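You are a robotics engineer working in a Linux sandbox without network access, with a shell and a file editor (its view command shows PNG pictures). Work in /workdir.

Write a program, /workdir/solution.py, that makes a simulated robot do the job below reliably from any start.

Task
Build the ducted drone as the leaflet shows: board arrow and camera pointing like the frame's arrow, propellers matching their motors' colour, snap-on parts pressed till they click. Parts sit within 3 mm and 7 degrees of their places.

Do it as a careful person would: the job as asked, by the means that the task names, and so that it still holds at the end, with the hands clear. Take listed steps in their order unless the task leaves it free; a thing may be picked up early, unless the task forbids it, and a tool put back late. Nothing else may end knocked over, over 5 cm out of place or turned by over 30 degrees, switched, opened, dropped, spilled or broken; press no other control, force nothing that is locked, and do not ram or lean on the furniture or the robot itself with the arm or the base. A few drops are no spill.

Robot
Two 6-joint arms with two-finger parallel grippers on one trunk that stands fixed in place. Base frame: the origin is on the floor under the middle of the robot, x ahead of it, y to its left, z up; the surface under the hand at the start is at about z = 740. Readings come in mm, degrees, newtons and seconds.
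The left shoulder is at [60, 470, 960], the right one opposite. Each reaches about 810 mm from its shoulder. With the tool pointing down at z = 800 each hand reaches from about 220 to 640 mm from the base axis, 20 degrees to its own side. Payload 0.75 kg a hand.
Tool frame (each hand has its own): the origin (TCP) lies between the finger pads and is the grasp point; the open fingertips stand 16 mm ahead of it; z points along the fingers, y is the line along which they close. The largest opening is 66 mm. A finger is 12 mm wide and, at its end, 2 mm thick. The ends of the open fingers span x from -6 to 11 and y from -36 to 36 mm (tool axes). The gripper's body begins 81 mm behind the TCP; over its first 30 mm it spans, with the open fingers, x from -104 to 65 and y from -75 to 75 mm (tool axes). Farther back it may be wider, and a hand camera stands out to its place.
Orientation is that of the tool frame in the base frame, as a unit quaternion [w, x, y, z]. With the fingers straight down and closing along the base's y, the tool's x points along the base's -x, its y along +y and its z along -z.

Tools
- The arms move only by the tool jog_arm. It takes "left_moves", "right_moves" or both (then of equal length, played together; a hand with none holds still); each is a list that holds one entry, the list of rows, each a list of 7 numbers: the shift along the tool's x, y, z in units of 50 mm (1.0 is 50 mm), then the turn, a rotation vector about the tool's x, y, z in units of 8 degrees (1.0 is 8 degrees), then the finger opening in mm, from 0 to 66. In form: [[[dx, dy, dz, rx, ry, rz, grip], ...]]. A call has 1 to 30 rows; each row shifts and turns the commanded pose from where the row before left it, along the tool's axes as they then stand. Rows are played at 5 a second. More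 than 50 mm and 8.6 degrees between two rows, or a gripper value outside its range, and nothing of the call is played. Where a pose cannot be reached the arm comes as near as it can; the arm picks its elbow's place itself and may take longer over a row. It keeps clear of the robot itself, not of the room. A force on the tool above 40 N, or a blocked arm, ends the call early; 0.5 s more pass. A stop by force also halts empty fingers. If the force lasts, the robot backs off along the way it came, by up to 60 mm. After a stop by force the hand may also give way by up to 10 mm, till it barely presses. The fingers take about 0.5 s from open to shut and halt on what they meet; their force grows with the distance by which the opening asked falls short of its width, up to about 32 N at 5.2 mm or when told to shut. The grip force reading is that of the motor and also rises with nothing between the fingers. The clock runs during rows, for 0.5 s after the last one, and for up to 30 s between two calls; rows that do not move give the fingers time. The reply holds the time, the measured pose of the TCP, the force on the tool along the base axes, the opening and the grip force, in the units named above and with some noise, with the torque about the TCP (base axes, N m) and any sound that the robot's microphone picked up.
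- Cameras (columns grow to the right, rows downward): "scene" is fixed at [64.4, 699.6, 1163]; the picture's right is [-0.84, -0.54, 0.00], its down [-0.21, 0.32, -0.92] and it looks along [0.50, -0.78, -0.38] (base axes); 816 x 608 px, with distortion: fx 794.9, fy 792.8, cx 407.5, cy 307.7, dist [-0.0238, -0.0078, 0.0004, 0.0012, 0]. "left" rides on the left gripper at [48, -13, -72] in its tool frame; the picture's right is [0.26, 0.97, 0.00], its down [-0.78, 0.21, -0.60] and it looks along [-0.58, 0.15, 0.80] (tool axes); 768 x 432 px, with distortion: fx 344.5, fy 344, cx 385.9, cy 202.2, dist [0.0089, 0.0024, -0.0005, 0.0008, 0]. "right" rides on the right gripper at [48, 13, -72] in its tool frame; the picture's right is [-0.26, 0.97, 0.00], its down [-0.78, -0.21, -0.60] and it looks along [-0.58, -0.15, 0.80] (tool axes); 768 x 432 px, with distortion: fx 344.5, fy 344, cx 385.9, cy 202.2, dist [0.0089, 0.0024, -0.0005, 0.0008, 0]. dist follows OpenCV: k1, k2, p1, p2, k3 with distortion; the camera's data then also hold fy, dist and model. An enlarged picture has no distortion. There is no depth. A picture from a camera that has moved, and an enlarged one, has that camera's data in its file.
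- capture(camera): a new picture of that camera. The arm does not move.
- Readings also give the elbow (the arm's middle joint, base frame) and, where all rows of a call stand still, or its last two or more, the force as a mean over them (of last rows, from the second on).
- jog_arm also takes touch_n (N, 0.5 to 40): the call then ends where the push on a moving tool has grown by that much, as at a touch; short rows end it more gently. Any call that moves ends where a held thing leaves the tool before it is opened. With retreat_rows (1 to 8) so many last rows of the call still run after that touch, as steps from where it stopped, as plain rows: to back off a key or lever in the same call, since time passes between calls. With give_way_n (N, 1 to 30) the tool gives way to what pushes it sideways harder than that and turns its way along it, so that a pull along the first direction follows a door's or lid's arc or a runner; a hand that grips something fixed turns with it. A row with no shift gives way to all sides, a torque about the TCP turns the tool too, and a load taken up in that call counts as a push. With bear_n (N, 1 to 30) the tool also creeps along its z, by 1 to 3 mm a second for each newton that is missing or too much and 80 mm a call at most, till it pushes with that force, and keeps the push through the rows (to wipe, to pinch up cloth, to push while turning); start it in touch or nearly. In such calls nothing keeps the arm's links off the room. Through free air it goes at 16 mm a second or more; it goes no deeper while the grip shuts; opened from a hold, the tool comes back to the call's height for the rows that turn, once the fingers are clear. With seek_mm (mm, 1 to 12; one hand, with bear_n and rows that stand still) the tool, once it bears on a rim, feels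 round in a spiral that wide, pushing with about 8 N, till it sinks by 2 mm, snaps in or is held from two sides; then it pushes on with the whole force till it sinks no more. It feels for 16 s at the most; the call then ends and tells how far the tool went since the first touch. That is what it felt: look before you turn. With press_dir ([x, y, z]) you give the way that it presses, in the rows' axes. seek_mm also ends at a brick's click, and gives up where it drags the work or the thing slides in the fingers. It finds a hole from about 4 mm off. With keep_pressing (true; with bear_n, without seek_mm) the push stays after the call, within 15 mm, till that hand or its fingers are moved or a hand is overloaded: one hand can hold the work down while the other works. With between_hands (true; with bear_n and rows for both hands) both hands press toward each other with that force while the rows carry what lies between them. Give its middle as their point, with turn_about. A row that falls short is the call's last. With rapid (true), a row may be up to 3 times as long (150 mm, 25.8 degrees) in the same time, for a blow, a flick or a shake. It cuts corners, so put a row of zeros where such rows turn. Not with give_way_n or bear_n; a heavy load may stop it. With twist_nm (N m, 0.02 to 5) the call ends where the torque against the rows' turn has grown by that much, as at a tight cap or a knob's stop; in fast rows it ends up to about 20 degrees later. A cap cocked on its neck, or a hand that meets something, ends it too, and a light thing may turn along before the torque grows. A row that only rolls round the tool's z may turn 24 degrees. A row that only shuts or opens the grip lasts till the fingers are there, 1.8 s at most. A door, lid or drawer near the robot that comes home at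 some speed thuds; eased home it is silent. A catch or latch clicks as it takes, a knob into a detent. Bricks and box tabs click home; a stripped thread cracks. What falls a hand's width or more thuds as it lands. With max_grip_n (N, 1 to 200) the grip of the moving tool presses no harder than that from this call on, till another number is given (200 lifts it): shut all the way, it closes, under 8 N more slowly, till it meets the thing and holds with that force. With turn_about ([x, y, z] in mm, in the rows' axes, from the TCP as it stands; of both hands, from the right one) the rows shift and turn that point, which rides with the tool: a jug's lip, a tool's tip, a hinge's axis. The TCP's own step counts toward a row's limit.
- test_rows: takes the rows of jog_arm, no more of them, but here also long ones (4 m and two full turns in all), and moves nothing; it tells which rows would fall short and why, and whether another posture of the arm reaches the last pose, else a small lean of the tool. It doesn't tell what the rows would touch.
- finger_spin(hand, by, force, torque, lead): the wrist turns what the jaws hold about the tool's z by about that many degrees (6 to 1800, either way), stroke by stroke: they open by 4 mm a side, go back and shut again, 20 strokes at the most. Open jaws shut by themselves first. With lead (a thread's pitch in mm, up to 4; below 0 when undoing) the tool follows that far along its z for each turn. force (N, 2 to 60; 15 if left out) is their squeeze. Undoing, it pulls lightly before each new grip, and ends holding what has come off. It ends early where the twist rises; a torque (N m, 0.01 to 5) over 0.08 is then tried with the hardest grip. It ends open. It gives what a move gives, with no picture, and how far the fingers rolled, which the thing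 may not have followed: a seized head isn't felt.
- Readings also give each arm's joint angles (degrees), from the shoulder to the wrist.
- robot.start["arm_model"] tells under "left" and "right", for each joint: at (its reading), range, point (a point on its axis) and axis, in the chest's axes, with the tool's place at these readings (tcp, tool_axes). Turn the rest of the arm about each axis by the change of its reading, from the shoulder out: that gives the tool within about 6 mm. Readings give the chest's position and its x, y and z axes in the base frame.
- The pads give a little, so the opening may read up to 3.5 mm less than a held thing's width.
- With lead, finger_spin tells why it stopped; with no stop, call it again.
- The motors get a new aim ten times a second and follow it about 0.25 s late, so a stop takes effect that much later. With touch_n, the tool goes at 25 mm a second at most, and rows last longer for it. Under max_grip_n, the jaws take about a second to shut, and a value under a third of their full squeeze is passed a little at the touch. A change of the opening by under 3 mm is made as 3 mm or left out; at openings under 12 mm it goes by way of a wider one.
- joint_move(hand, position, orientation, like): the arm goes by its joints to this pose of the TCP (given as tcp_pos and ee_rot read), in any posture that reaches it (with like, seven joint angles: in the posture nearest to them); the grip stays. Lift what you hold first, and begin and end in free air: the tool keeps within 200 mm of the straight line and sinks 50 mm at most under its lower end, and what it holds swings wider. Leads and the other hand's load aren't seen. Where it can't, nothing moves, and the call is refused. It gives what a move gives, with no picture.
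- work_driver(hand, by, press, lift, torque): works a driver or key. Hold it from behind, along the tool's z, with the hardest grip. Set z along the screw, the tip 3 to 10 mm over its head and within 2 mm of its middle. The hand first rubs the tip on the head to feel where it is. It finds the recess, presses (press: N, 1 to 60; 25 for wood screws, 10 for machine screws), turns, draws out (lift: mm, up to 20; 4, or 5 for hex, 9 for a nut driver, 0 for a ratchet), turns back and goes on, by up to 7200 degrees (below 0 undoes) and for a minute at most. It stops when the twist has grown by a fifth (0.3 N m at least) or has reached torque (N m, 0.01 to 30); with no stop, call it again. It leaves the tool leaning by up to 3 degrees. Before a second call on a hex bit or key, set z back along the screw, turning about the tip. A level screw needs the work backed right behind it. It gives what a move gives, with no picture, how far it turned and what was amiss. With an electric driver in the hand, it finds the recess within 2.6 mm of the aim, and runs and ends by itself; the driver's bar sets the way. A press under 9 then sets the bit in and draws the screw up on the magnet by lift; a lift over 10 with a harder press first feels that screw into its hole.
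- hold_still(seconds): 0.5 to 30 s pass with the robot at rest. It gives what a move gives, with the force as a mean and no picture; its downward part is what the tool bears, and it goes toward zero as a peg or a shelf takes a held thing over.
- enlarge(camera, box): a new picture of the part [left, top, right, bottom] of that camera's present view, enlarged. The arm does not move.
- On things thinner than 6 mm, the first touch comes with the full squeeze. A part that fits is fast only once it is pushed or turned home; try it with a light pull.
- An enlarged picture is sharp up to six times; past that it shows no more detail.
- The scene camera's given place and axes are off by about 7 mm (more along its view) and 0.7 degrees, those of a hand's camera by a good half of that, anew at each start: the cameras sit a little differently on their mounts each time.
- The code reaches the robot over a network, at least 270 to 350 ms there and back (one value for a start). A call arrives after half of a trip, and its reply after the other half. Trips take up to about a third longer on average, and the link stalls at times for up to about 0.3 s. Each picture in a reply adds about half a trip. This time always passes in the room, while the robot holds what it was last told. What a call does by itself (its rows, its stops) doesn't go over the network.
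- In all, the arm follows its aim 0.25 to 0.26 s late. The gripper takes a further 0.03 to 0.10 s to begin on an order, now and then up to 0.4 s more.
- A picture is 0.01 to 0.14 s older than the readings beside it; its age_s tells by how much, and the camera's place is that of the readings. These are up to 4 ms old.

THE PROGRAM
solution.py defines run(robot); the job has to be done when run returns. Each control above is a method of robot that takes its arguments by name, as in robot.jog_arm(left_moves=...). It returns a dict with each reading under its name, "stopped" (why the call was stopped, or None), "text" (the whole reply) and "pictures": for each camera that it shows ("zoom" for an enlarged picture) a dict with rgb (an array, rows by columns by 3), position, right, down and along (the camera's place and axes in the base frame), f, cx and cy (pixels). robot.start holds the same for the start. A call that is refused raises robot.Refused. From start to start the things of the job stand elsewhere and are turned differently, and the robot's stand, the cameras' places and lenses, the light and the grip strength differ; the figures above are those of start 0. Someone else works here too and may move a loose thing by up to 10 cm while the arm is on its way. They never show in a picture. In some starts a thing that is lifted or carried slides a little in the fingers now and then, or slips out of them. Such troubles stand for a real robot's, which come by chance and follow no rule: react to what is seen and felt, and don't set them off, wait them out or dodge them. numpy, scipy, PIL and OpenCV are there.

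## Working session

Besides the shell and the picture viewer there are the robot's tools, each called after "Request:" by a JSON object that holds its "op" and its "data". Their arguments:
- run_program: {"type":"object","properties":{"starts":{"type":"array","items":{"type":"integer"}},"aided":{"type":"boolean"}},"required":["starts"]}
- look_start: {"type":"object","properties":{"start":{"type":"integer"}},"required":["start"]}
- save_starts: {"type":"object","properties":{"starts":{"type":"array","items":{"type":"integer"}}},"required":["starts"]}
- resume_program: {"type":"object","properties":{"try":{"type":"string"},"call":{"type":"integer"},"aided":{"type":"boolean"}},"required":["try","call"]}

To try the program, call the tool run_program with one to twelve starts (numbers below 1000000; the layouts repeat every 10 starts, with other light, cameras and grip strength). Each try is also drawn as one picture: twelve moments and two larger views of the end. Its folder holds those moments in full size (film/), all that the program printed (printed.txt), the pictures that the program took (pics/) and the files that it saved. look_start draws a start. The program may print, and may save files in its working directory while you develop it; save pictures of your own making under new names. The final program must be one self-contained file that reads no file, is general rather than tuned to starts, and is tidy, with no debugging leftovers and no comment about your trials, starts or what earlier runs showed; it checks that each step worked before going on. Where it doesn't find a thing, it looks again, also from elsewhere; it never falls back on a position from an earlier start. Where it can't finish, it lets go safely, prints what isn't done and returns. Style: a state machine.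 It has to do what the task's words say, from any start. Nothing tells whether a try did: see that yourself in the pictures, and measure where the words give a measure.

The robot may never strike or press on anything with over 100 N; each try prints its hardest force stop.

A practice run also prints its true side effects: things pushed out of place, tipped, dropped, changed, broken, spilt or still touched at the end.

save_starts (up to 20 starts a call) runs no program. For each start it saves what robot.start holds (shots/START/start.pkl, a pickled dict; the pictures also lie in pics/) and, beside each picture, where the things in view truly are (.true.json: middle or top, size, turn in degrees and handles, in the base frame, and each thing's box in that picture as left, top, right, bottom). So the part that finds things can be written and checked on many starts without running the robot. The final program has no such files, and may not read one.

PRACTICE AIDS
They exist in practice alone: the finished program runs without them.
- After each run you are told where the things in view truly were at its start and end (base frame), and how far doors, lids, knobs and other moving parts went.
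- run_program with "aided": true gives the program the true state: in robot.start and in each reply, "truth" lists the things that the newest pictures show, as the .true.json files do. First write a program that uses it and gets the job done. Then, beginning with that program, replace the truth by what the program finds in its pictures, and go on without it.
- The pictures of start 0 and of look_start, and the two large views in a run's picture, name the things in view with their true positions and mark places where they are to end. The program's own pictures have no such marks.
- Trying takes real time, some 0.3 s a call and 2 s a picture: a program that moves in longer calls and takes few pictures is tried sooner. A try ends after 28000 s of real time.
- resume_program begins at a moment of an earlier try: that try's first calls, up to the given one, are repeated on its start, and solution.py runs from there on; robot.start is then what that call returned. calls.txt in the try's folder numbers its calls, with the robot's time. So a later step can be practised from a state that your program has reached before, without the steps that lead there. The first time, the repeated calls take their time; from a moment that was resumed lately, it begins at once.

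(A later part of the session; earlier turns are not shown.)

```bash
cd /workdir; cat src/k_job.py; cat dev/x_log.py
```

```text
# ---------------------------------------------------------------- moving with care

def travel(bench, hand, goal, clearance=10.0, rest=3):
    """Go up, over everything that lies in between and down to a pose."""
    load = [part for part in bench.parts if part.holder is hand]
    relief = Relief(clouds(part for part in bench.parts if part not in load and part.holder not in load), 12)
    body = np.concatenate([GRIPPER_CLOUD, finger_cloud(hand.opening),
                           *(carry(part.local(), part.kind.cloud[::4]) for part in load)])
    start, end = hand.pose(), goal
    route = [start] + hand.route(start, end, 15)
    needed = np.array([T[2, 3] + clearance - relief.clearance(carry(T, body), 0) for T in route])
    height = max(needed.max(), min(start[2, 3], end[2, 3]))
    corners = [shifted(T, UP * max(0, height - T[2, 3])) for T in (start, end)]
    commands = [hand.command_for(hand.reading_for(T), 1) for T in corners]
    if corners[0][2, 3] > start[2, 3] + 2:
        checked(hand.climb(UP * (corners[0][2, 3] - start[2, 3]), 10 if load else 20))
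    if not hand.command_known:
        hand.anchor(commands[0])
    poses = hand.route(hand.command, commands[1], 22 if load else 35)
    poses += poses[-1:] + hand.route(commands[1], hand.command_for(hand.reading_for(end), -1), 15)
    checked(hand.play(poses, rest))


def viewpoint(hand, point, distance, roll=0.0):
    """A pose from which a hand sees a point between its fingertips, or None."""
    eye = hand.mount[:3, 3]
    sight = eye + distance * unit(FINGERTIPS - eye)
    for lean in (0, 12, 24, 36):
        T = hand.posed(point, roll, turn(UP * hand.bearing(point)) @ SIDEWAYS * -lean * DEG) @ pose(-sight)
        if hand.reaches(T, 2) and carry(T, GRIPPER_CLOUD)[:, 0].min() > ROBOT_FRONT + 10:
            return T
    return None


# ---------------------------------------------------------------- the job

HANDOVER = np.array([320.0, 0.0])  # both hands reach this point with upright fingers
SITE = np.array([410.0, -175.0])  # the right hand reaches all of a drone that stands about here


class Errand:
    """One part to be taken by a hand and put on a seat, or on the table at a pose."""

    def __init__(self, hand, part, grip, seat=None, spot=None):
        self.hand, self.part, self.grip, self.seat, self.spot = hand, part, grip, seat, spot


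class Job:
    """The state machine. Each state is a method that does one thing, checks it and returns the next state."""

    def __init__(self, robot):
        self.bench, self.refused = Bench(robot), robot.Refused
        self.left, self.right = self.bench.left, self.bench.right
        self.frame = next(part for part in self.bench.lost if part.kind is FRAME)
        self.seats, self.site, self.errand, self.active = leaflet(), None, None, None
        self.troubles = 0

    def run(self, state=None):
        state = state or self.calibrate
        while state:
            try:
                state = state()
            except (Trouble, self.refused) as trouble:
                print("Trouble:", trouble)
                self.troubles += 1
                state = self.recover if self.troubles < 3 else None

    def park(self, hand):
        travel(self.bench, hand, hand.posed(np.array([330, hand.shoulder[1] * 0.85, TABLE + 170])), rest=0)

    def use(self, hand):
        """Only one hand at a time is over the work."""
        if self.active not in (None, hand):
            self.park(self.active)
        self.active = hand
        return hand

    # -- finding the parts

    def calibrate(self):
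        for hand in (self.left, self.right):
            hand.anchor(hand.posed(np.array([330, hand.shoulder[1] * 0.85, TABLE + 200])))
            hand.grip(OPEN)
            if not hand.calibrate():
                raise Trouble("the fingers were not recognised")
        return self.survey

    def survey(self):
        targets = [(*part.last_place[:2], 0) for part in self.bench.lost if part.last_place is not None]
        targets += [(470, y, 0) for y in (-400, -260, -120, 60, 200)] + [(630, y, 0) for y in (200, 60, -260, -400)]
        targets += [(350, y, 0) for y in (-400, -260, -120, 60, 200)]
        for x, y, roll in targets:
            if not self.bench.lost:
                break
            hand = self.left if y > 10 else self.right
            T = viewpoint(hand, np.array([x, y, TABLE]), 270, roll * DEG)
            if T is not None:
                self.use(hand).opening = OPEN
                travel(self.bench, hand, T)
                self.bench.discover(hand)
        if self.bench.lost:
            raise Trouble("not found: " + ", ".join(part.kind.name for part in self.bench.lost))
        return self.choose

    def orient(self):
        """Look along a part to tell its front from its back."""
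        hand, part = self.use(self.errand.hand), self.errand.part
        hand.opening = OPEN
        for swing in (0, 25, -25):
            roll = wrap(hand.bearing(part.place()) - yaw_of(part.pose()) + swing * DEG, np.pi)
            T = viewpoint(hand, part.place() + 10 * UP, 160 + 0.5 * part.kind.radius, roll)
            if T is None:
                continue
            travel(self.bench, hand, T)
            if not self.bench.observe(hand, part):
                self.bench.lose(part)
                return self.survey
            self.bench.orient(hand, part)
            if part.oriented:
                return self.choose
        raise Trouble(f"the front of the {part.kind.name} was not recognised")

    # -- choosing the next errand

    def loose(self):
        fitted = [seat.part for seat in self.seats if seat.done]
        return [part for part in self.bench.parts if part not in fitted and part is not self.frame]

    def in_the_way(self, site):
        """The loose parts that lie on the ground of the finished drone."""
        discs = carry(site, [(0, 0, 0)] + [(x, y, 0) for (x, y), _ in MOTORS])
        return [part for part in self.loose()
                if part.holder is None and norm((discs - part.place())[:, :2]).min() < DUCT.radius + part.kind.radius + 12]

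    def choose_site(self):
        def cost(site):
            return 60 * len(self.in_the_way(site)) + norm(site[:2, 3] - SITE)

        spots = SITE + np.mgrid[-40:81:10, -80:41:10].reshape(2, -1).T
        spots = spots[(self.right.distance(spots) < 478) & (norm(spots - HANDOVER) > 190)]
        return min((FRAME.standing(*spot, self.right.bearing(spot) + np.pi) for spot in spots), key=cost)

    def choose(self):
        if self.site is None:
            self.site = self.choose_site()
        frame = self.frame
        miss = gap(self.site, frame.pose())
        placed = bool(self.bench.held_by(frame)) or (norm(miss[:2]) < 20 and abs(miss[5]) < 20 * DEG)
        if placed:
            self.site = frame.pose()
        blocking = self.in_the_way(self.site)
        seat = next((seat for seat in self.seats if not seat.done), None)
        if blocking:
            parts, errand = blocking, None
        elif not placed:
            parts, errand = [frame], self.delivery([frame])
        elif seat:
            parts = [part for part in self.loose() if part.kind is seat.kind]
            errand = self.delivery(parts, seat)
        else:
            return self.finish
        self.errand = errand or self.relay(parts) or self.clearing(parts)
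        if self.errand is None:
            raise Trouble("no grip was found")
        return self.approach if self.errand.part.oriented else self.orient

    def last_grip(self, room, place, seat):
        """A grip with which the right hand can take a part from a place to its seat, or the frame to the site."""
        if seat:
            return next(room.grips(self.right, place, seat.grips), None)
        return next((grip for grip in room.grips(self.right, place)
                     if room.allows(self.right, self.site @ grip.tool, grip)), None)

    def delivery(self, parts, seat=None):
        for part in sorted(parts, key=lambda part: (part.holder is None, norm(part.place()[:2] - HANDOVER))):
            grip = self.last_grip(Room(self.bench, part), part.pose(), seat)
            if grip:
                return Errand(self.right, part, grip, seat, None if seat else self.site)
        return None

    def relay(self, parts, keep_out=()):
        """An errand that brings one of these parts to a free spot from which it can be delivered."""
        options = [(hand, part) for part in parts for hand in (self.left, self.right)]
        for hand, part in sorted(options, key=lambda option: option[0].distance(option[1].place())):
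            room = Room(self.bench, part)
            for grip in itertools.islice(room.grips(hand, part.pose()), 4):
                spot = self.spot_for(hand, room, grip, list(keep_out))
                if spot is not None:
                    return Errand(hand, part, grip, spot=spot)
        return None

    def clearing(self, parts):
        """An errand that takes a neighbour away from one of these parts."""
        def gaps(other):
            return [norm((other.place() - part.place())[:2]) - other.kind.radius - part.kind.radius
                    for part in parts if part is not other] or [np.inf]

        keep_out = [(part.place(), part.kind.radius + 35) for part in parts]
        for other in sorted(self.loose(), key=lambda other: min(gaps(other))):
            errand = self.relay([other], keep_out) if min(gaps(other)) < 45 else None
            if errand:
                return errand
        return None

    def spot_for(self, hand, room, grip, keep_out):
        part, kind = room.part, room.part.kind
        seat = next((seat for seat in self.seats if seat.kind is kind), None)
        if seat:
            keep_out += [(self.site[:3, 3], DRONE_RADIUS - 10)] + [(HANDOVER, 45)] * (hand is self.right)
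        spots = free_spots([other for other in self.bench.parts if other is not part], kind.radius + 18, keep_out)
        spots = spots[(self.right.distance(spots) < 555) & (self.right.distance(spots) > 300)]
        aim = HANDOVER if hand is self.left else part.place()[:2]
        for spot in spots[np.argsort(norm(spots - aim))][:40]:
            for swing in (0, 30, -30, 60, -60, 90, -90):
                yaw = yaw_of(part.pose()) + hand.bearing(spot) - hand.bearing(part.place()) + swing * DEG
                place = kind.standing(*spot, yaw)
                if room.allows(hand, place @ inverse(grip.held), grip, 1.5) and self.last_grip(room, place, seat):
                    return place
        return None

    # -- taking a part

    def way_to_grip(self):
        return grasping(self.errand.hand, self.errand.part.pose(), self.errand.grip)

    def approach(self):
        hand, part, grip = self.use(self.errand.hand), self.errand.part, self.errand.grip
        hand.opening = OPEN
        travel(self.bench, hand, self.way_to_grip().tool(APPROACH))
        self.way_to_grip().line_up(APPROACH)
        self.bench.belief.loosen(part, spread((2, 2, 0), (0, 0, 2)))
        if not self.bench.observe(hand, part):
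            self.bench.lose(part)
            return self.survey
        return self.grasp if Room(self.bench, part).allows(hand, part.pose() @ grip.tool, grip, 0) else self.choose

    def grasp(self):
        hand, part, grip, seat = self.errand.hand, self.errand.part, self.errand.grip, self.errand.seat
        hand.opening = grip.opening
        self.way_to_grip().line_up(34)
        self.way_to_grip().glide(26)
        if not self.bench.observe(hand, part):
            return self.approach
        for _ in range(3):
            if self.way_to_grip().glide(12)[1] < 2.5:
                break
            self.way_to_grip().line_up(28)
        far, aside = self.way_to_grip().glide(0)
        if far > 2.5 or aside > 2.5:
            raise Trouble(f"the fingers did not get down round the {part.kind.name}")
        checked(hand.grip(0))
        if not grip.width - 4.5 < hand.width < grip.width + 2:
            raise Trouble(f"the {part.kind.name} was missed")
        seated = seat and part.holder is self.frame and seat.holds(part.local())
        part.attach(hand, grip.held, spread((1.2, 0.3, 1.2), (2, 3, 3)))
        hand.sounds.clear()
        return self.press if seated else self.carry

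    # -- carrying it

    def look_at_load(self):
        hand, part = self.errand.hand, self.errand.part
        self.bench.belief.loosen(part, spread((0.4, 0.05, 0.4), (0.3, 1, 0.3)))
        if not self.bench.observe(hand, part):
            raise Trouble(f"the {part.kind.name} is not in the hand")

    def look_at_frame(self, doubt=0.3, without=None):
        self.bench.belief.loosen(self.frame, spread((doubt, doubt, 0), (0, 0, 0.7 * doubt)))
        if not self.bench.observe(self.right, self.frame, without):
            raise Trouble("the frame is not where it was")

    def way_down(self):
        """The way of the part in the hand to its seat or its spot."""
        hand, part, seat = self.errand.hand, self.errand.part, self.errand.seat
        if not seat:
            return Way(hand, self.errand.spot, part.local(), entry=1)
        swing, _ = seat.swing(inverse(part.local()))
        return Way(hand, self.frame.pose() @ seat.place @ level(0, 0, 0, swing), part.local(), entry=seat.engage)

    def carry(self):
        way = self.way_down()
        travel(self.bench, way.hand, way.tool(way.entry + 30))
        way.line_up(way.entry + 30)
        self.look_at_load()
        return self.align if self.errand.seat else self.set_down

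    # -- putting it down

    def let_go(self, holder):
        hand, part = self.errand.hand, self.errand.part
        place = part.pose()
        hand.grip(self.errand.grip.opening)
        if holder is None:
            part.stand(place, 1.5, 3)
        else:
            part.attach(holder, inverse(holder.pose()) @ place, spread(1.5, 2))
        checked(hand.climb(-APPROACH * hand.pose()[:3, 2]))
        hand.grip(OPEN)

    def set_down(self):
        hand, part = self.errand.hand, self.errand.part
        self.way_down().line_up(14)
        self.way_down().glide(-1)
        self.let_go(None)
        if not self.bench.observe(hand, part):
            self.bench.lose(part)
        return self.survey

    def align(self):
        seat = self.errand.seat
        seat.tries += 1
        if seat.tries > 12:
            raise Trouble(f"the {seat.kind.name} does not go on")
        self.look_at_frame()
        self.way_down().line_up(seat.engage + 24)
        self.way_down().glide(seat.engage + 13)
        self.look_at_load()
        self.look_at_frame()
        if self.way_down().glide(seat.engage + 2)[1] > 0.9 + 0.05 * seat.tries:
            return self.carry
        far, _ = self.way_down().glide(-3, guided=seat.engage - 2)
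        return self.press if far < seat.engage - 2 or self.right.clicked() else self.carry

    def press(self):
        hand, seat, part = self.right, self.errand.seat, self.errand.part
        for _ in range(0 if seat.kind is BOARD else 7):
            if hand.clicked() or norm(hand.reply["right_force"]) > 34 or hand.bear(4, part.local()):
                break
        seat.presses += 1
        hand.play(hand.route(hand.command, hand.command_for(hand.read, 0), 8), 2)
        if not hand.clicked():
            self.look_at_load()
            if self.way_down().standing()[0] > 2.5:
                return self.carry
        self.let_go(self.frame)
        return self.check

    def check(self):
        seat, part = self.errand.seat, self.errand.part
        seat.clicked = self.right.clicked() if self.right.sounds else seat.clicked
        self.look_at_frame(1.5, without=part)
        if not self.bench.observe(self.right, part):
            self.bench.lose(part)
            return self.survey
        print("   seated", part.kind.name, seat.clicked, gap(part.local(), seat.place) / [1, 1, 1, DEG, DEG, DEG])
        seat.part, seat.done = part, seat.holds(part.local()) and (seat.clicked or seat.kind is BOARD or seat.presses > 2)
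        if seat.done:
            part.attach(self.frame, seat.place @ level(0, 0, 0, yaw_of(part.local())), spread(0.1, 0.3))
        else:
            part.oriented = not part.kind.lookalikes
        return self.choose

    # -- setbacks and the end

    def recover(self):
        hand = self.active
        for part in self.bench.held_by(hand):
            if hand.width > self.errand.grip.width - 4.5 and self.bench.observe(hand, part):
                return self.carry
            self.bench.lose(part)
        hand.grip(max(hand.opening, hand.width + 10))
        checked(hand.climb(-APPROACH * hand.pose()[:3, 2]))
        return self.survey

    def finish(self):
        self.park(self.right)
        return None


def run(robot):
    Job(robot).run()
# ---- development logging (not part of the final program)
import pickle, time, traceback, sys, os
np.set_printoptions(precision=2, suppress=True, linewidth=200)
_U=np.array([1,1,1,DEG,DEG,DEG]); _LOG=dict(n=0,calls=0,items=[],truth={},fits=[],moves=[])
_Fit=Fit
class Fit(_Fit):
    def __init__(s,view,members,guess,covariance,others,up,*a,**k):
        _Fit.__init__(s,view,members,guess,covariance,others,up,*a,**k);s.guess=guess;s.args=(members,covariance,others,up);_LOG['fits'].append(s)
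def _draw(view,fit,label):
    im=np.clip(view.rgb,0,255).astype(np.uint8)[...,::-1].copy()
    if fit is not None and hasattr(fit,'outline'):
        for p,h in zip(fit.outline.pixels,fit.hits): cv2.circle(im,(int(p[0]*8),int(p[1]*8)),6,(0,255,0) if h>.35 else (255,0,255),-1,cv2.LINE_AA,3)
    cv2.putText(im,label,(4,18),0,.6,(0,255,255),2,cv2.LINE_AA);return im
_NAMES={id(k.shape):k.name for k in KINDS}
for _s in (-1,1): _NAMES[id(FINGERS[_s])]=('finger',_s);_NAMES[id(KNUCKLES[_s])]=('knuckle',_s)
_track=Bench.track
def _t(s,hand,view,part,span=0.0,*a,**k):
    _LOG['fits']=[];ok=_track(s,hand,view,part,span,*a,**k);fs=_LOG['fits'];_LOG['n']+=1;n=_LOG['n']
    f=max(fs,key=lambda f:f.quality,default=None);where='hand' if part.holder is hand else 'table' if part.holder is None else 'on'
    lab=f"{n} c{_LOG['calls']} {hand.side[0]} {part.kind.name} {where} {'ok' if ok else 'FAIL'} "+'/'.join(f'{g.quality:.2f}' for g in fs)
    if f is not None:
        st=gap(f.pose,f.guess);R=hand.camera()[:3,:3];C=R@f.covariance[:3,:3]@R.T
        print(f"  [{lab}] n={f.count} span={span} step",R@st[:3],R@st[3:]/DEG,'sd',np.sqrt(np.diag(C)),f"m={st@np.linalg.solve(f.args[1],st):.0f}",*(('held',gap(part.local(),_JOB.errand.grip.held)/_U) if where=='hand' else ()))
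        _LOG['items'].append(dict(n=n,call=view.call,gains=hand.gains,kind=part.kind.name,where=where,ok=ok,pose=f.pose,guess=f.guess,cov=f.args[1],up=f.args[3],q=f.quality,count=f.count,side=hand.side,
            members=[(_NAMES.get(id(a)),T) for a,T in f.args[0]],others=[(_NAMES.get(id(a)),T) for a,T in f.args[2]]))
    else: print(f"  [{lab}]")
    cv2.imwrite(f'v{n:03d}.jpg',_draw(view,f,lab),[cv2.IMWRITE_JPEG_QUALITY,88]);return ok
Bench.track=_t
_pic=Hand.picture
def _p(s,*a,**k):
    v=_pic(s,*a,**k);v.call=_LOG['calls'];return v
Hand.picture=_p
_scan=scan
def scan(view,members,guesses,others,up,span):
    r=_scan(view,members,guesses,others,up,span)
    if 0 and _LOG.get('ex'): print('   scan',_NAMES.get(id(members[0][0])),view.project(guesses[0][:3,3]).round(),[round(float(x[0]),2) for x in r[:2]]);_LOG['ex']=False
    return r
_ex=Bench.examine
def _e(s,*a):
    _LOG['ex']=True;r=_ex(s,*a);_LOG['ex']=False;return r
Bench.examine=_e
_glide=Way.glide
def _g(w,height,**k):
    c=_LOG['calls'];tr=[];st=w.standing
    def s2():
        far,a=st();b=turn(-w.hand.bearing(w.goal[:3,3])*UP)@a;tr.append(f"{far:.1f}({b[0]:.1f},{b[1]:.1f})");return far,a
    w.standing=s2;r=_glide(w,height,**k)
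    print(f"   glide to {height:.1f} c{c}:",' '.join(tr),'ang',gap(w.goal,w.hand.pose()@w.probe)[3:]/DEG);return r
Way.glide=_g
_bear=Arm.bear
def _b(s,force,probe):
    a=s.read;r=_bear(s,force,probe);Rm=turn(-UP*s.bearing(a[:3,3]))
    print(f"   bear c{_LOG['calls']} moved",Rm@gap(s.read,a)[:3],'F',Rm@np.array(s.reply.get(s.side+'_mean force') or s.reply[s.side+'_force']),s.width,s.sounds);return r
Arm.bear=_b
def _reg():
    R={k:v for k,v in globals().items() if isinstance(v,type) and v.__module__==Job.__module__}
    for k in KINDS:
        R[k.name]=k
        for i,g in enumerate(k.grips): R[f'{k.name}/{i}']=g
    return R
def _save(job,path):
    ids={id(v):k for k,v in _reg().items()}
    class P(pickle.Pickler):
        def persistent_id(s,o): return 'robot' if isinstance(o,_R) else 'array' if isinstance(o,np.ndarray) and o.size>200000 else ids.get(id(o))
    P(open(path,'wb')).dump(job)
def _load(path,robot):
    R=dict(_reg(),robot=robot,array=None)
    class U(pickle.Unpickler):
        def persistent_load(s,k): return R[k]
        def find_class(s,m,n): return getattr(robot,'Refused',Trouble) if n.endswith('Refused') else globals()[n] if n in globals() and not m.startswith(('numpy','scipy')) else pickle.Unpickler.find_class(s,m,n)
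    return U(open(path,'rb')).load()
class _R:
    def __init__(s,r): s.r=r;s.start=r.start;s.Refused=r.Refused
    def __getattr__(s,n):
        def f(**k):
            o=getattr(s.r,n)(**k);_LOG['calls']+=1
            for t in o.get('truth',[]) or []: _LOG['truth'][t['name'],tuple(t['centre'])]=t
            if n!='enlarge':
                ex=[l for l in o['text'].split('\n') if l.strip() and not l.strip().startswith(('t:','left_','right_','chest','stops so far','right joints','left joints'))]
                if ex or o['stopped']: print(f"  !c{_LOG['calls']}",o['stopped'],ex)
                _LOG['moves'].append((_LOG['calls'],n,k,{a:b for a,b in o.items() if a not in('pictures','truth','text')}))
            return o
        return f
def _wrap(name):
    g=getattr(Job,name)
    def f(s):
        e=s.errand;x=''
        if name=='approach':
            t=e.part.pose()@e.grip.tool;r,l=e.hand.attitude(t)
            x=f"{e.hand.side} {e.part.kind.name} at {e.part.place()[:2]} roll {r/DEG:.0f} lean {norm(l)/DEG:.0f} cost {e.grip.cost:.1f} q {(e.hand.solve(t)/DEG).round()} -> {'seat' if e.seat else e.spot[:2,3]}"
        if name=='choose' and not _LOG.get('shown'):
            _LOG['shown']=1;print([(p.kind.name[:6],*p.place()[:2].round().tolist(),round(yaw_of(p.pose())/DEG+90)) for p in s.bench.parts])
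        if name in('choose','align','press','check','inspect','recover'): _save(s,f"state_{_LOG['calls']}.pkl")
        print(f"{name.upper()} c{_LOG['calls']} t={s.right.reply['t']} cpu={time.process_time():.0f} {x}");return g(s)
    f.__name__=name;setattr(Job,name,f)
for _n in 'calibrate survey choose approach grasp carry set_down align press check finish recover inspect hunt orient'.split():
    if hasattr(Job,_n): _wrap(_n)
def run(robot):
    global _JOB
    so=sys.stdout;sys.stdout=open('log.txt','w',buffering=1)
    try:
        if 'RESUME' in globals():
            _JOB=_load(RESUME[0],_R(robot));_LOG['calls']=int(RESUME[0].split('_')[-1][:-4]);_JOB.run(getattr(_JOB,RESUME[1]))
        else: _JOB=Job(_R(robot));_JOB.run()
    except Exception: traceback.print_exc(file=sys.stdout)
    for h in (_JOB.left,_JOB.right): print(h.side,_JOB.bench.belief[h,'joints']/DEG)
    sys.stdout.close();sys.stdout=so
    pickle.dump(dict(items=_LOG['items'],moves=_LOG['moves']),open('log.pkl','wb'))
    L=open('log.txt').read().split('\n');print('\n'.join(l[:160] for l in L if 'rouble' in l or 'Error' in l or 'Refused' in l or 'ot done' in l))
```

View /workdir/start0/pics/000_scene.png

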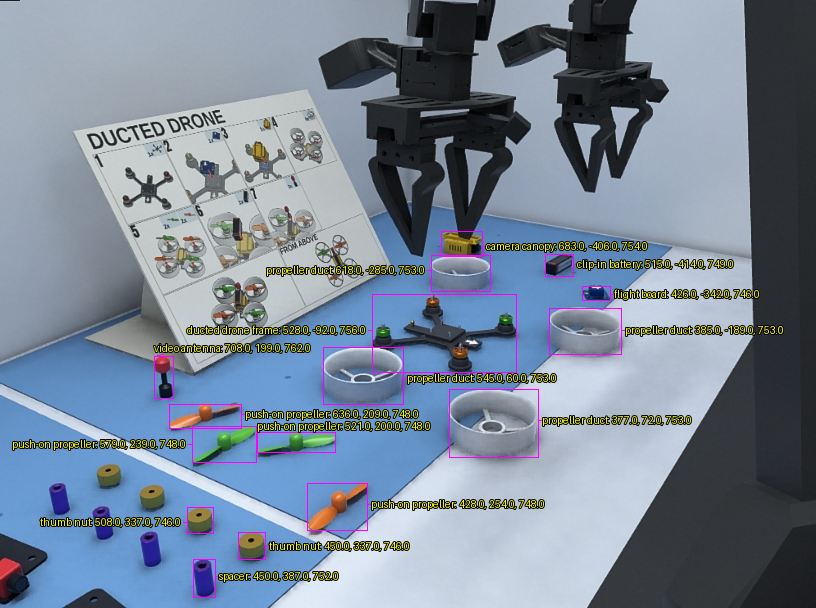

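```bash
cd /workdir; ls runs | tail -30; ls runs/017_start10 | grep -v '^v[0-9]' | head -50; cat dev/brief.py; cat dev/st.py; cat dev/ed.py; cat dev/items.py; cat dev/lib.py; cat dev/plansim.py
```

```text
008_start1
009_start0
009_start1
009_start2
010_start0
010_start1
011_start0
011_start1
012_start0
012_start1
013_start0
013_start1
014_start0
014_start1
014_start2
015_start0
015_start1
015_start2
016_start0
016_start1
016_start3
016_start4
017_start10
017_start11
017_start12
017_start13
017_start14
017_start15
017_start16
017_start17
calls.txt
film
film.png
log.pkl
log.txt
pics
printed.txt
solution.py
state_114.pkl
state_120.pkl
state_123.pkl
state_150.pkl
state_173.pkl
state_178.pkl
state_180.pkl
state_184.pkl
state_229.pkl
state_256.pkl
state_279.pkl
state_285.pkl
state_287.pkl
state_314.pkl
state_341.pkl
state_347.pkl
state_349.pkl
state_378.pkl
state_383.pkl
state_43.pkl
state_86.pkl
state_89.pkl
import sys,re
for run in sys.argv[1:]:
    print('==',run)
    for l in open(f'/workdir/runs/{run}/log.txt'):
        l=l.rstrip()
        if l.startswith('APPROACH'): print(re.sub(r' t=\S+ cpu=\S+| cost \S+ q \[.*?\]','',l))
        elif re.search('votes|seated|rouble|Error|pop|thud|ot done',l): print(l[:150])
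        elif l.startswith('  !') and 'snap' not in l: print(l[:130])
        elif l.startswith(('ALIGN','RECOVER')): print(l.split(' t=')[0])
        elif 'FAIL' in l and 'span=10' not in l: print(l[:70])
        elif 'ok' in l and ('span=16' in l or 'span=8' in l): print(re.sub(r' sd \[.*?\]','',l)[:170])
import sys;sys.path.insert(0,'dev')
import glob,os
src=''.join(open(f).read() for f in sorted(glob.glob('/workdir/src/*.py')))
exec(compile(src,'src','exec'));exec(open('/workdir/dev/x_log.py').read())
def sub(f,a,b,n=1):
    f='/workdir/src/'+f if '/' not in f else f
    s=open(f).read();assert s.count(a)>=1,(f,a);assert n==0 or s.count(a)==n,(s.count(a),a);open(f,'w').write(s.replace(a,b))
def between(f,a,b,new):
    f='/workdir/src/'+f if '/' not in f else f
    s=open(f).read();i=s.index(a);j=s.index(b,i+1) if b else len(s);open(f,'w').write(s[:i]+new+s[j:])
import sys;sys.path.insert(0,'dev')
from lib import *
SH={k.name:k.shape for k in KINDS}
for s in(-1,1): SH['finger',s]=FINGERS[s];SH['knuckle',s]=KNUCKLES[s]
def picture(run,call):
    calls=[int(l.split()[0]) for l in open(f'/workdir/runs/{run}/calls.txt') if 'enlarge' in l]
    fs=sorted(glob.glob(f'/workdir/runs/{run}/pics/*_zoom.png'),key=lambda f:int(os.path.basename(f).split('_')[0]))
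    p=fs[calls.index(call)-len(calls)][:-4]
    d=json.load(open(p+'.json'));d['rgb']=np.array(Image.open(p+'.png').convert('RGB'));return d
def items(runs,cond=lambda it:it['ok']):
    for run in runs:
        for it in pickle.load(open(f'/workdir/runs/{run}/log.pkl','rb'))['items']:
            if cond(it):
                it['run']=run;it['members']=[(SH[a],T) for a,T in it['members']];it['others']=[(SH[a],T) for a,T in it['others']];yield it
def view_of(it): return View(picture(it['run'],it['call']),it['gains'])
import glob,pickle,sys,os,json
def load(upto='z'):
    return ''.join(open(f).read() for f in sorted(glob.glob('/workdir/src/*.py')) if os.path.basename(f)[0]<=upto)
exec(compile(load(os.environ.get('UPTO','z')),'src','exec'))
np.set_printoptions(precision=2,suppress=True,linewidth=200)
from PIL import Image
def draw(view,fits=(),outlines=(),label='',scale=1):
    im=np.clip(view.rgb,0,255).astype(np.uint8)
    if scale!=1: im=cv2.resize(im,None,fx=scale,fy=scale,interpolation=cv2.INTER_CUBIC)
    def dots(px,hits):
        for p,h in zip(px,hits):
            q=(p+.5)*scale-.5
            cv2.circle(im,(int(round(q[0]*8)),int(round(q[1]*8))),6,(0,255,0) if h>.35 else (255,0,255),-1,cv2.LINE_AA,3)
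    for f in fits:
        if hasattr(f,'outline'): dots(f.outline.pixels,f.hits)
    for o in outlines: dots(o.pixels,np.ones(len(o.pixels)))
    cv2.putText(im,label,(4,16),0,.55,(255,255,0),1,cv2.LINE_AA)
    return im
def montage(ims,path,cols=2,w=None):
    if w: ims=[cv2.resize(i,(w,int(i.shape[0]*w/i.shape[1])),interpolation=cv2.INTER_AREA) for i in ims]
    h=max(i.shape[0] for i in ims);w=max(i.shape[1] for i in ims);rows=(len(ims)+cols-1)//cols
    W=np.zeros((h*rows,w*cols,3),np.uint8)
    for i,im in enumerate(ims): W[i//cols*h:i//cols*h+im.shape[0],i%cols*w:i%cols*w+im.shape[1]]=im
    Image.fromarray(W).save(path)
def crop(im,px,m=25,scale=1):
    lo=np.maximum(px.min(0)*scale-m,0).astype(int);hi=(px.max(0)*scale+m).astype(int)
    return im[lo[1]:hi[1],lo[0]:hi[0]]
# planner dry run on the true layouts, optionally with parts pushed about
import sys,time;sys.path.insert(0,'/workdir/dev')
from lib import *
class Rb:
    Refused=Trouble
    def __init__(s,n): s.start=pickle.load(open(f'/workdir/shots/{n}/start.pkl','rb'))
NM={'ducted drone frame':FRAME,'flight board':BOARD,'propeller duct':DUCT,'camera canopy':CANOPY,'clip-in battery':BATTERY,'video antenna':ANTENNA}
def layout(n):
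    T={}
    for ss in (n,n+10):
        for c in ('scene','left','right'):
            for t in json.load(open(f'/workdir/shots/{ss}/pics/000_{c}.true.json'))['things']: T[(t['name'],round(t['centre'][0]/15),round(t['centre'][1]/15))]=t
    out=[]
    for t in T.values():
        if not any(t['name']==u['name'] and norm(np.subtract(t['centre'],u['centre']))<20 for u in out): out.append(t)
    return out
def setup(n,rng):
    J=Job(Rb(n));B=J.bench;cols=list(rng.permutation(['green','green','orange','orange']))
    for t in layout(n):
        k=NM.get(t['name']) or (PROPELLERS[cols.pop()] if 'push-on' in t['name'] else None)
        if not k: continue
        p=next(p for p in B.lost if p.kind is k);B.lost.remove(p);B.parts.append(p);p.stand(level(*t['centre'][:2],0,(t['yaw']-90)*DEG),1,1);p.oriented=True
    assert not B.lost,[p.kind.name for p in B.lost]
    return J
def push(J,p,rng):
    for _ in range(50):
        a=rng.uniform(0,7);x=p.place()[:2]+rng.uniform(30,100)*np.array([np.cos(a),np.sin(a)])
        if x[0]>260 and abs(x[1])<520 and min(h.distance(x) for h in (J.left,J.right))<715 and all(norm(o.place()[:2]-x)>o.kind.radius+p.kind.radius+3 for o in J.bench.parts if o is not p):
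            p.stand(level(*x,0,yaw_of(p.pose())+rng.uniform(-.5,.5)),1,1);return
def play(n,seed,chance):
    rng=np.random.default_rng(seed);J=setup(n,rng);log=[];slow=0
    for i in range(70):
        t=time.process_time()
        try: st=J.choose()
        except Trouble as e:
            s=next(s for s in J.seats if not s.done)
            return f"FAIL {e} placed={bool(J.bench.held_by(J.frame))} next={s.kind.name} "+str([(p.kind.name[:6],*p.place()[:2].round().tolist(),round(min(h.distance(p.place()) for h in (J.left,J.right))),round(yaw_of(p.pose())/DEG)) for p in J.bench.parts if p.kind is s.kind or p is J.frame and not J.bench.held_by(p)])+' '+' '.join(log[-4:])
        slow=max(slow,time.process_time()-t)
        if st.__name__ in('finish','inspect'): return f'ok {len(log)} slow {slow:.1f} '+' '.join(log)
        e=J.errand
        if rng.random()<chance: push(J,e.part,rng);log.append('*');continue
        log.append(e.hand.side[0]+e.part.kind.name[:2]+('!' if e.seat else f"{norm(e.hand.attitude(e.part.pose()@e.grip.tool)[1])/DEG:.0f}"))
        if e.seat: e.part.attach(J.frame,e.seat.place@level(0,0,0,e.seat.swing(e.grip.tool)[0]),spread(.1,.1));e.seat.done=True;e.seat.part=e.part
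        else: e.part.stand(nudged(e.spot,np.r_[rng.normal(0,1.5,2),0,0,0,rng.normal(0,.03)]),1,1)
    return 'FAIL loop '+' '.join(log[-8:])
if __name__=='__main__':
    chance=float(sys.argv[1]);a,b=int(sys.argv[2]),int(sys.argv[3])
    for seed in range(a,b):
        r=play(seed%10,seed,chance)
        if chance==0 or 'FAIL' in r: print(seed,r,flush=True)
```

```bash
cd /workdir; python3 dev/brief.py 017_start10 017_start11; grep -n "left the tool" -B6 -A4 runs/017_start1[01]/log.txt | cut -c1-220; cat runs/017_start10/printed.txt | head -30
```

```text
== 017_start10
APPROACH c43 right duct at [ 376.51 -189.73] roll 21 lean 0 -> [ 340. -360.]
  [27 c47 r duct table FAIL 0.11] n=1698 span=0.0 step [ 1.77 -0.06  0
  [28 c48 r duct table ok 0.70/0.53/0.52] n=1373 span=16 step [8.81 1.4  0.4 ] [ 0.12  0.06 -0.56] m=1
   votes frame [   0.   3899.83  471.98 3868.76]
APPROACH c89 right frame at [524.78 -87.5 ] roll 38 lean 8 -> [ 410. -175.]
  !c114 stopped in row 10 (right hand): the held thing left the tool; the commanded pose is now the measured one ['stopped in row 
Trouble: the arm was stopped: stopped in row 10 (right hand): the held thing left the tool; the commanded pose is now the measured one
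RECOVER c114
   votes flight board [ 0.   41.1  86.43 52.72]
APPROACH c123 right flight board at [ 425.1  -338.48] roll -15 lean 0 -> seat
ALIGN c150
   seated flight board False [-0.51  0.18  0.01 -0.17  0.07  0.  ]
  [46 c182 r canopy table FAIL 0.04] n=1152 span=0.0 step [-1.57 -0.83
  [47 c183 r canopy table ok 0.61/0.39/0.21] n=929 span=16 step [-2.85 -6.3  -0.74] [-0.32 -0.13 -1.03] m=2
   votes canopy [  0.   136.69]
APPROACH c184 right canopy at [ 682.33 -401.28] roll 5 lean 15 -> [ 560. -490.]
APPROACH c229 right canopy at [ 559.75 -489.62] roll 5 lean 0 -> seat
ALIGN c256
   seated canopy True [ 0.   -0.01  0.25  0.13  0.05 -0.01]
APPROACH c287 right duct at [ 338.11 -359.39] roll 22 lean 0 -> seat
ALIGN c314
   seated duct True [ -0.03   0.07   0.01   0.03   0.02 179.9 ]
APPROACH c349 right duct at [ 614.32 -276.13] roll 16 lean 0 -> seat
  [68 c352 r duct table FAIL 0.22] n=1731 span=0.0 step [ 0.63 -2.87  
  [69 c353 r duct table ok 0.78/0.78/0.61] n=1458 span=16 step [ 0.98 -4.56 -0.06] [-0.05 -0.1   8.25] m=1
ALIGN c378
  !c383 stopped in row 2 (right hand): the held thing left the tool; the commanded pose is now the measured one ['stopped in row 2
Trouble: the arm was stopped: stopped in row 2 (right hand): the held thing left the tool; the commanded pose is now the measured one
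RECOVER c383
Trouble: not found: duct
== 017_start11
APPROACH c54 right duct at [ 451.42 -256.42] roll 18 lean 0 -> [ 410. -360.]
   votes frame [   0.   3534.67  432.21 3527.17]
APPROACH c102 right frame at [569.58 -66.21] roll 35 lean 28 -> [ 490. -120.]
APPROACH c149 right frame at [ 489.99 -119.44] roll 34 lean 0 -> [ 410. -175.]
   votes flight board [ 0.   39.92 83.83 52.52]
APPROACH c212 right flight board at [ 468.34 -437.58] roll -20 lean 0 -> seat
ALIGN c239
   seated flight board False [-0.52  0.48 -0.24 -0.06  0.09  0.02]
   votes canopy [ 0.   30.25]
APPROACH c272 right canopy at [ 585.01 -393.97] roll 28 lean 0 -> seat
ALIGN c300
   seated canopy True [-0.28 -0.01 -0.23  0.11  0.21 -0.01]
APPROACH c331 right duct at [ 409.69 -359.88] roll 19 lean 0 -> seat
ALIGN c358
   seated duct True [ -0.13   0.07  -0.24   0.05   0.11 179.91]
APPROACH c393 right duct at [ 598.5  -263.92] roll 19 lean 0 -> seat
  !c419 stopped in row 6 (right hand): the held thing left the tool; the commanded pose is now the measured one ['stopped in row 6
Trouble: the arm was stopped: stopped in row 6 (right hand): the held thing left the tool; the commanded pose is now the measured one
RECOVER c419
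APPROACH c426 right duct at [ 530.67 -239.08] roll 17 lean 0 -> [ 560. -270.]
APPROACH c470 right duct at [ 559.62 -270.35] roll 16 lean 0 -> seat
ALIGN c499
   seated duct True [ -0.03  -0.04  -0.26   0.11   0.6  179.73]
APPROACH c536 left duct at [438.98  82.47] roll -32 lean 0 -> [320.   0.]
APPROACH c584 right duct at [320.21   0.03] roll -0 lean 0 -> seat
  [98 c588 r duct table FAIL 0.18] n=1636 span=0.0 step [-0.78 -0.01 -
  [99 c589 r duct table ok 0.63/0.47/0.46] n=1235 span=16 step [ 0.41 -4.29 -0.17] [ 0.    0.07 -0.78] m=0
  !c613 stopped in row 7 (right hand): the held thing left the tool; the commanded pose is now the measured one ['stopped in row 7
Trouble: the arm was stopped: stopped in row 7 (right hand): the held thing left the tool; the commanded pose is now the measured one
RECOVER c613
Trouble: not found: duct
runs/017_start10/log.txt-52-GRASP c92 t=128.8 cpu=16 
runs/017_start10/log.txt-53-   glide to 26.0 c93: 33.5(0.3,0.8) 32.2(0.9,0.7) 30.8(-0.2,0.5) 27.7(0.3,0.2) 25.8(0.4,0.1) ang [ 0.1  -0.22 -0.25]
runs/017_start10/log.txt-54-  [34 c98 r frame table ok 0.74] n=1713 span=0.0 step [0.02 0.12 0.19] [-0.    0.03 -0.05] sd [0.08 0.06 0.14] m=1
runs/017_start10/log.txt-55-   glide to 12.0 c98: 25.9(-0.0,0.2) 23.8(0.6,0.2) 21.8(-0.1,0.0) 19.7(0.4,-0.3) 17.8(-0.6,-0.5) 16.4(0.2,-0.4) 15.4(-0.2,-0.2) 12.1(1.2,-0.7) ang [ 0.12 -0.2  -0.26]
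runs/017_start10/log.txt-56-   glide to 0.0 c105: 12.1(1.2,-0.7) 9.8(0.7,-0.3) 9.1(-1.5,0.1) 7.5(-0.3,0.1) 3.8(0.2,-0.3) 2.2(0.1,-0.2) -0.3(-0.0,0.1) ang [ 0.   -0.09 -0.27]
runs/017_start10/log.txt-57-CARRY c112 t=155.1 cpu=16 
runs/017_start10/log.txt:58:  !c114 stopped in row 10 (right hand): the held thing left the tool; the commanded pose is now the measured one ['stopped in row 10 (right hand): the held thing left the tool; the commanded p
runs/017_start10/log.txt:59:Trouble: the arm was stopped: stopped in row 10 (right hand): the held thing left the tool; the commanded pose is now the measured one
runs/017_start10/log.txt-60-RECOVER c114 t=159.4 cpu=16 
runs/017_start10/log.txt-61-SURVEY c116 t=163.2 cpu=16 
runs/017_start10/log.txt-62-  [35 c120 r frame table ok 0.70/0.64/0.32] n=2253 span=10 step [-0.46  0.6   0.3 ] [-0.06  0.04 -1.37] sd [0.16 0.1  0.32] m=0
runs/017_start10/log.txt-63-CHOOSE c120 t=166.8 cpu=28 
--
runs/017_start10/log.txt-166-   glide to 12.0 c361: 24.5(0.0,0.6) 21.3(1.8,0.4) 18.8(1.4,0.3) 15.9(2.2,0.1) 14.6(-0.4,-0.1) 12.8(0.3,-0.1) 11.0(-0.2,-0.1) ang [ 0.05 -0.04 -0.28]
runs/017_start10/log.txt-167-   glide to 0.0 c367: 11.0(-0.2,-0.1) 10.1(0.2,-0.4) 8.0(0.2,-0.2) 5.6(0.4,-0.6) 3.8(-1.4,-0.1) 2.5(-0.5,-0.2) 0.5(-0.4,-0.0) ang [ 0.05 -0.04 -0.28]
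runs/017_start10/log.txt-168-CARRY c374 t=531.5 cpu=33 
runs/017_start10/log.txt-169-  [71 c378 r duct hand ok 0.55] n=1118 span=0.0 step [-0.55 -0.39 -3.07] [ 0.03  0.32 -0.07] sd [0.05 0.04 0.08] m=5 held [ 0.84  0.09  2.61 -0.23  0.23  0.06]
runs/017_start10/log.txt-170-ALIGN c378 t=541.2 cpu=33 
runs/017_start10/log.txt-171-  [72 c379 r frame table ok 0.69] n=1706 span=0.0 step [0.25 1.27 0.34] [ 0.06 -0.03 -0.02] sd [0.13 0.09 0.21] m=4
runs/017_start10/log.txt:172:  !c383 stopped in row 2 (right hand): the held thing left the tool; the commanded pose is now the measured one ['stopped in row 2 (right hand): the held thing left the tool; the commanded po
runs/017_start10/log.txt:173:Trouble: the arm was stopped: stopped in row 2 (right hand): the held thing left the tool; the commanded pose is now the measured one
runs/017_start10/log.txt-174-RECOVER c383 t=549.5 cpu=34 
runs/017_start10/log.txt-175-SURVEY c385 t=553.3 cpu=34 
runs/017_start10/log.txt-176-  [73 c389 r duct table FAIL 0.09/0.09/0.10] n=1182 span=10 step [ 6.98  3.32 -0.7 ] [-0.03  0.04 -1.1 ] sd [0.97 0.42 0.57] m=1
runs/017_start10/log.txt-177-  [74 c392 r duct table FAIL 0.21/0.17/0.18] n=595 span=10 step [ 0.59  1.78 -0.95] [-0.06  0.1  -1.36] sd [0.11 0.37 0.56] m=1
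--
runs/017_start11/log.txt-170-GRASP c396 t=562.6 cpu=23 
runs/017_start11/log.txt-171-   glide to 26.0 c397: 34.8(-1.5,-0.6) 33.7(-1.4,-0.4) 32.6(-1.8,-0.3) 28.7(0.3,-0.0) 26.7(0.8,-0.1) ang [ 0.04 -0.15  0.38]
runs/017_start11/log.txt-172-  [79 c402 r duct table ok 0.84] n=1465 span=0.0 step [-0.02  0.13  0.08] [-0.02  0.03 -0.02] sd [0.06 0.04 0.1 ] m=1
runs/017_start11/log.txt-173-   glide to 12.0 c402: 26.4(1.0,-0.2) 24.0(0.2,-0.2) 21.7(-0.1,0.2) 20.2(0.3,0.3) 17.6(0.5,0.0) 15.8(-0.1,-0.0) 14.2(-1.1,-0.4) 14.1(-2.0,0.4) 13.7(-2.6,0.5) 10.9(-1.0,0.4) ang [-0.08  0.21  
runs/017_start11/log.txt-174-   glide to 0.0 c411: 10.9(-1.0,0.4) 9.3(-1.3,0.1) 6.9(-0.5,-0.1) 5.2(-0.3,-0.1) 2.6(0.9,0.3) -1.5(1.3,-0.2) ang [0.04 0.1  0.38]
runs/017_start11/log.txt-175-CARRY c417 t=590.9 cpu=23 
runs/017_start11/log.txt:176:  !c419 stopped in row 6 (right hand): the held thing left the tool; the commanded pose is now the measured one ['stopped in row 6 (right hand): the held thing left the tool; the commanded po
runs/017_start11/log.txt:177:Trouble: the arm was stopped: stopped in row 6 (right hand): the held thing left the tool; the commanded pose is now the measured one
runs/017_start11/log.txt-178-RECOVER c419 t=595.4 cpu=23 
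runs/017_start11/log.txt-179-SURVEY c421 t=600.0 cpu=23 
runs/017_start11/log.txt-180-  [80 c425 r duct table FAIL 0.13/0.13/0.13] n=1192 span=10 step [ 2.01 -8.96 -1.34] [0.   0.   4.72] sd [0.17 0.14 0.41] m=2
runs/017_start11/log.txt-181-  [81 c426 r duct table ok 0.76/0.66/0.62] n=1661 span=10 step [-0.95  0.21  0.31] [-0.06 -0.19 -1.91] sd [0.18 0.05 0.24] m=1
--
runs/017_start11/log.txt-239-GRASP c589 t=849.0 cpu=28 
runs/017_start11/log.txt-240-   glide to 26.0 c590: 29.5(0.0,0.2) 29.4(-0.5,0.1) 27.1(-0.0,0.2) 26.0(0.3,-0.5) ang [0.27 0.07 0.28]
runs/017_start11/log.txt-241-  [100 c594 r duct table ok 0.65] n=1403 span=0.0 step [-0.02  0.22 -0.25] [ 0.01  0.11 -0.05] sd [0.04 0.04 0.08] m=1
runs/017_start11/log.txt-242-   glide to 12.0 c594: 26.0(0.8,-0.3) 25.6(-0.0,-0.7) 24.7(-0.2,-0.7) 22.3(0.5,-0.5) 21.9(-0.2,-0.4) 20.4(-1.0,-0.2) 17.6(-0.3,-0.1) 15.5(0.2,0.2) 13.3(0.2,0.4) 12.2(0.4,0.5) ang [-0.1   0.33
runs/017_start11/log.txt-243-   glide to 0.0 c603: 12.2(0.4,0.5) 10.2(-0.1,0.4) 8.5(-0.3,0.3) 5.9(0.4,0.3) 4.7(0.0,-0.8) 3.7(-0.3,-0.7) 1.6(-0.8,-0.3) -0.7(-0.6,-0.5) ang [-0.25  0.37  0.28]
runs/017_start11/log.txt-244-CARRY c611 t=879.4 cpu=28 
runs/017_start11/log.txt:245:  !c613 stopped in row 7 (right hand): the held thing left the tool; the commanded pose is now the measured one ['stopped in row 7 (right hand): the held thing left the tool; the commanded po
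runs/017_start11/log.txt:246:Trouble: the arm was stopped: stopped in row 7 (right hand): the held thing left the tool; the commanded pose is now the measured one
runs/017_start11/log.txt-247-RECOVER c613 t=884.3 cpu=28 
runs/017_start11/log.txt-248-SURVEY c615 t=888.8 cpu=28 
runs/017_start11/log.txt-249-  [101 c619 r duct table FAIL 0.20/0.15/0.15] n=1624 span=10 step [ 0.44 -0.61  0.78] [-0.01 -0.04  1.69] sd [0.16 0.19 0.4 ] m=0
runs/017_start11/log.txt-250-  [102 c620 r duct table FAIL 0.12/0.12/0.12] n=982 span=10 step [ 5.    0.49 -0.47] [0.   0.02 3.07] sd [1.16 0.39 0.64] m=0
Trouble: the arm was stopped: stopped in row 10 (right hand): the held thing left the tool; the commanded pose is now the measured one
Trouble: the arm was stopped: stopped in row 2 (right hand): the held thing left the tool; the commanded pose is now the measured one
Trouble: not found: duct
```

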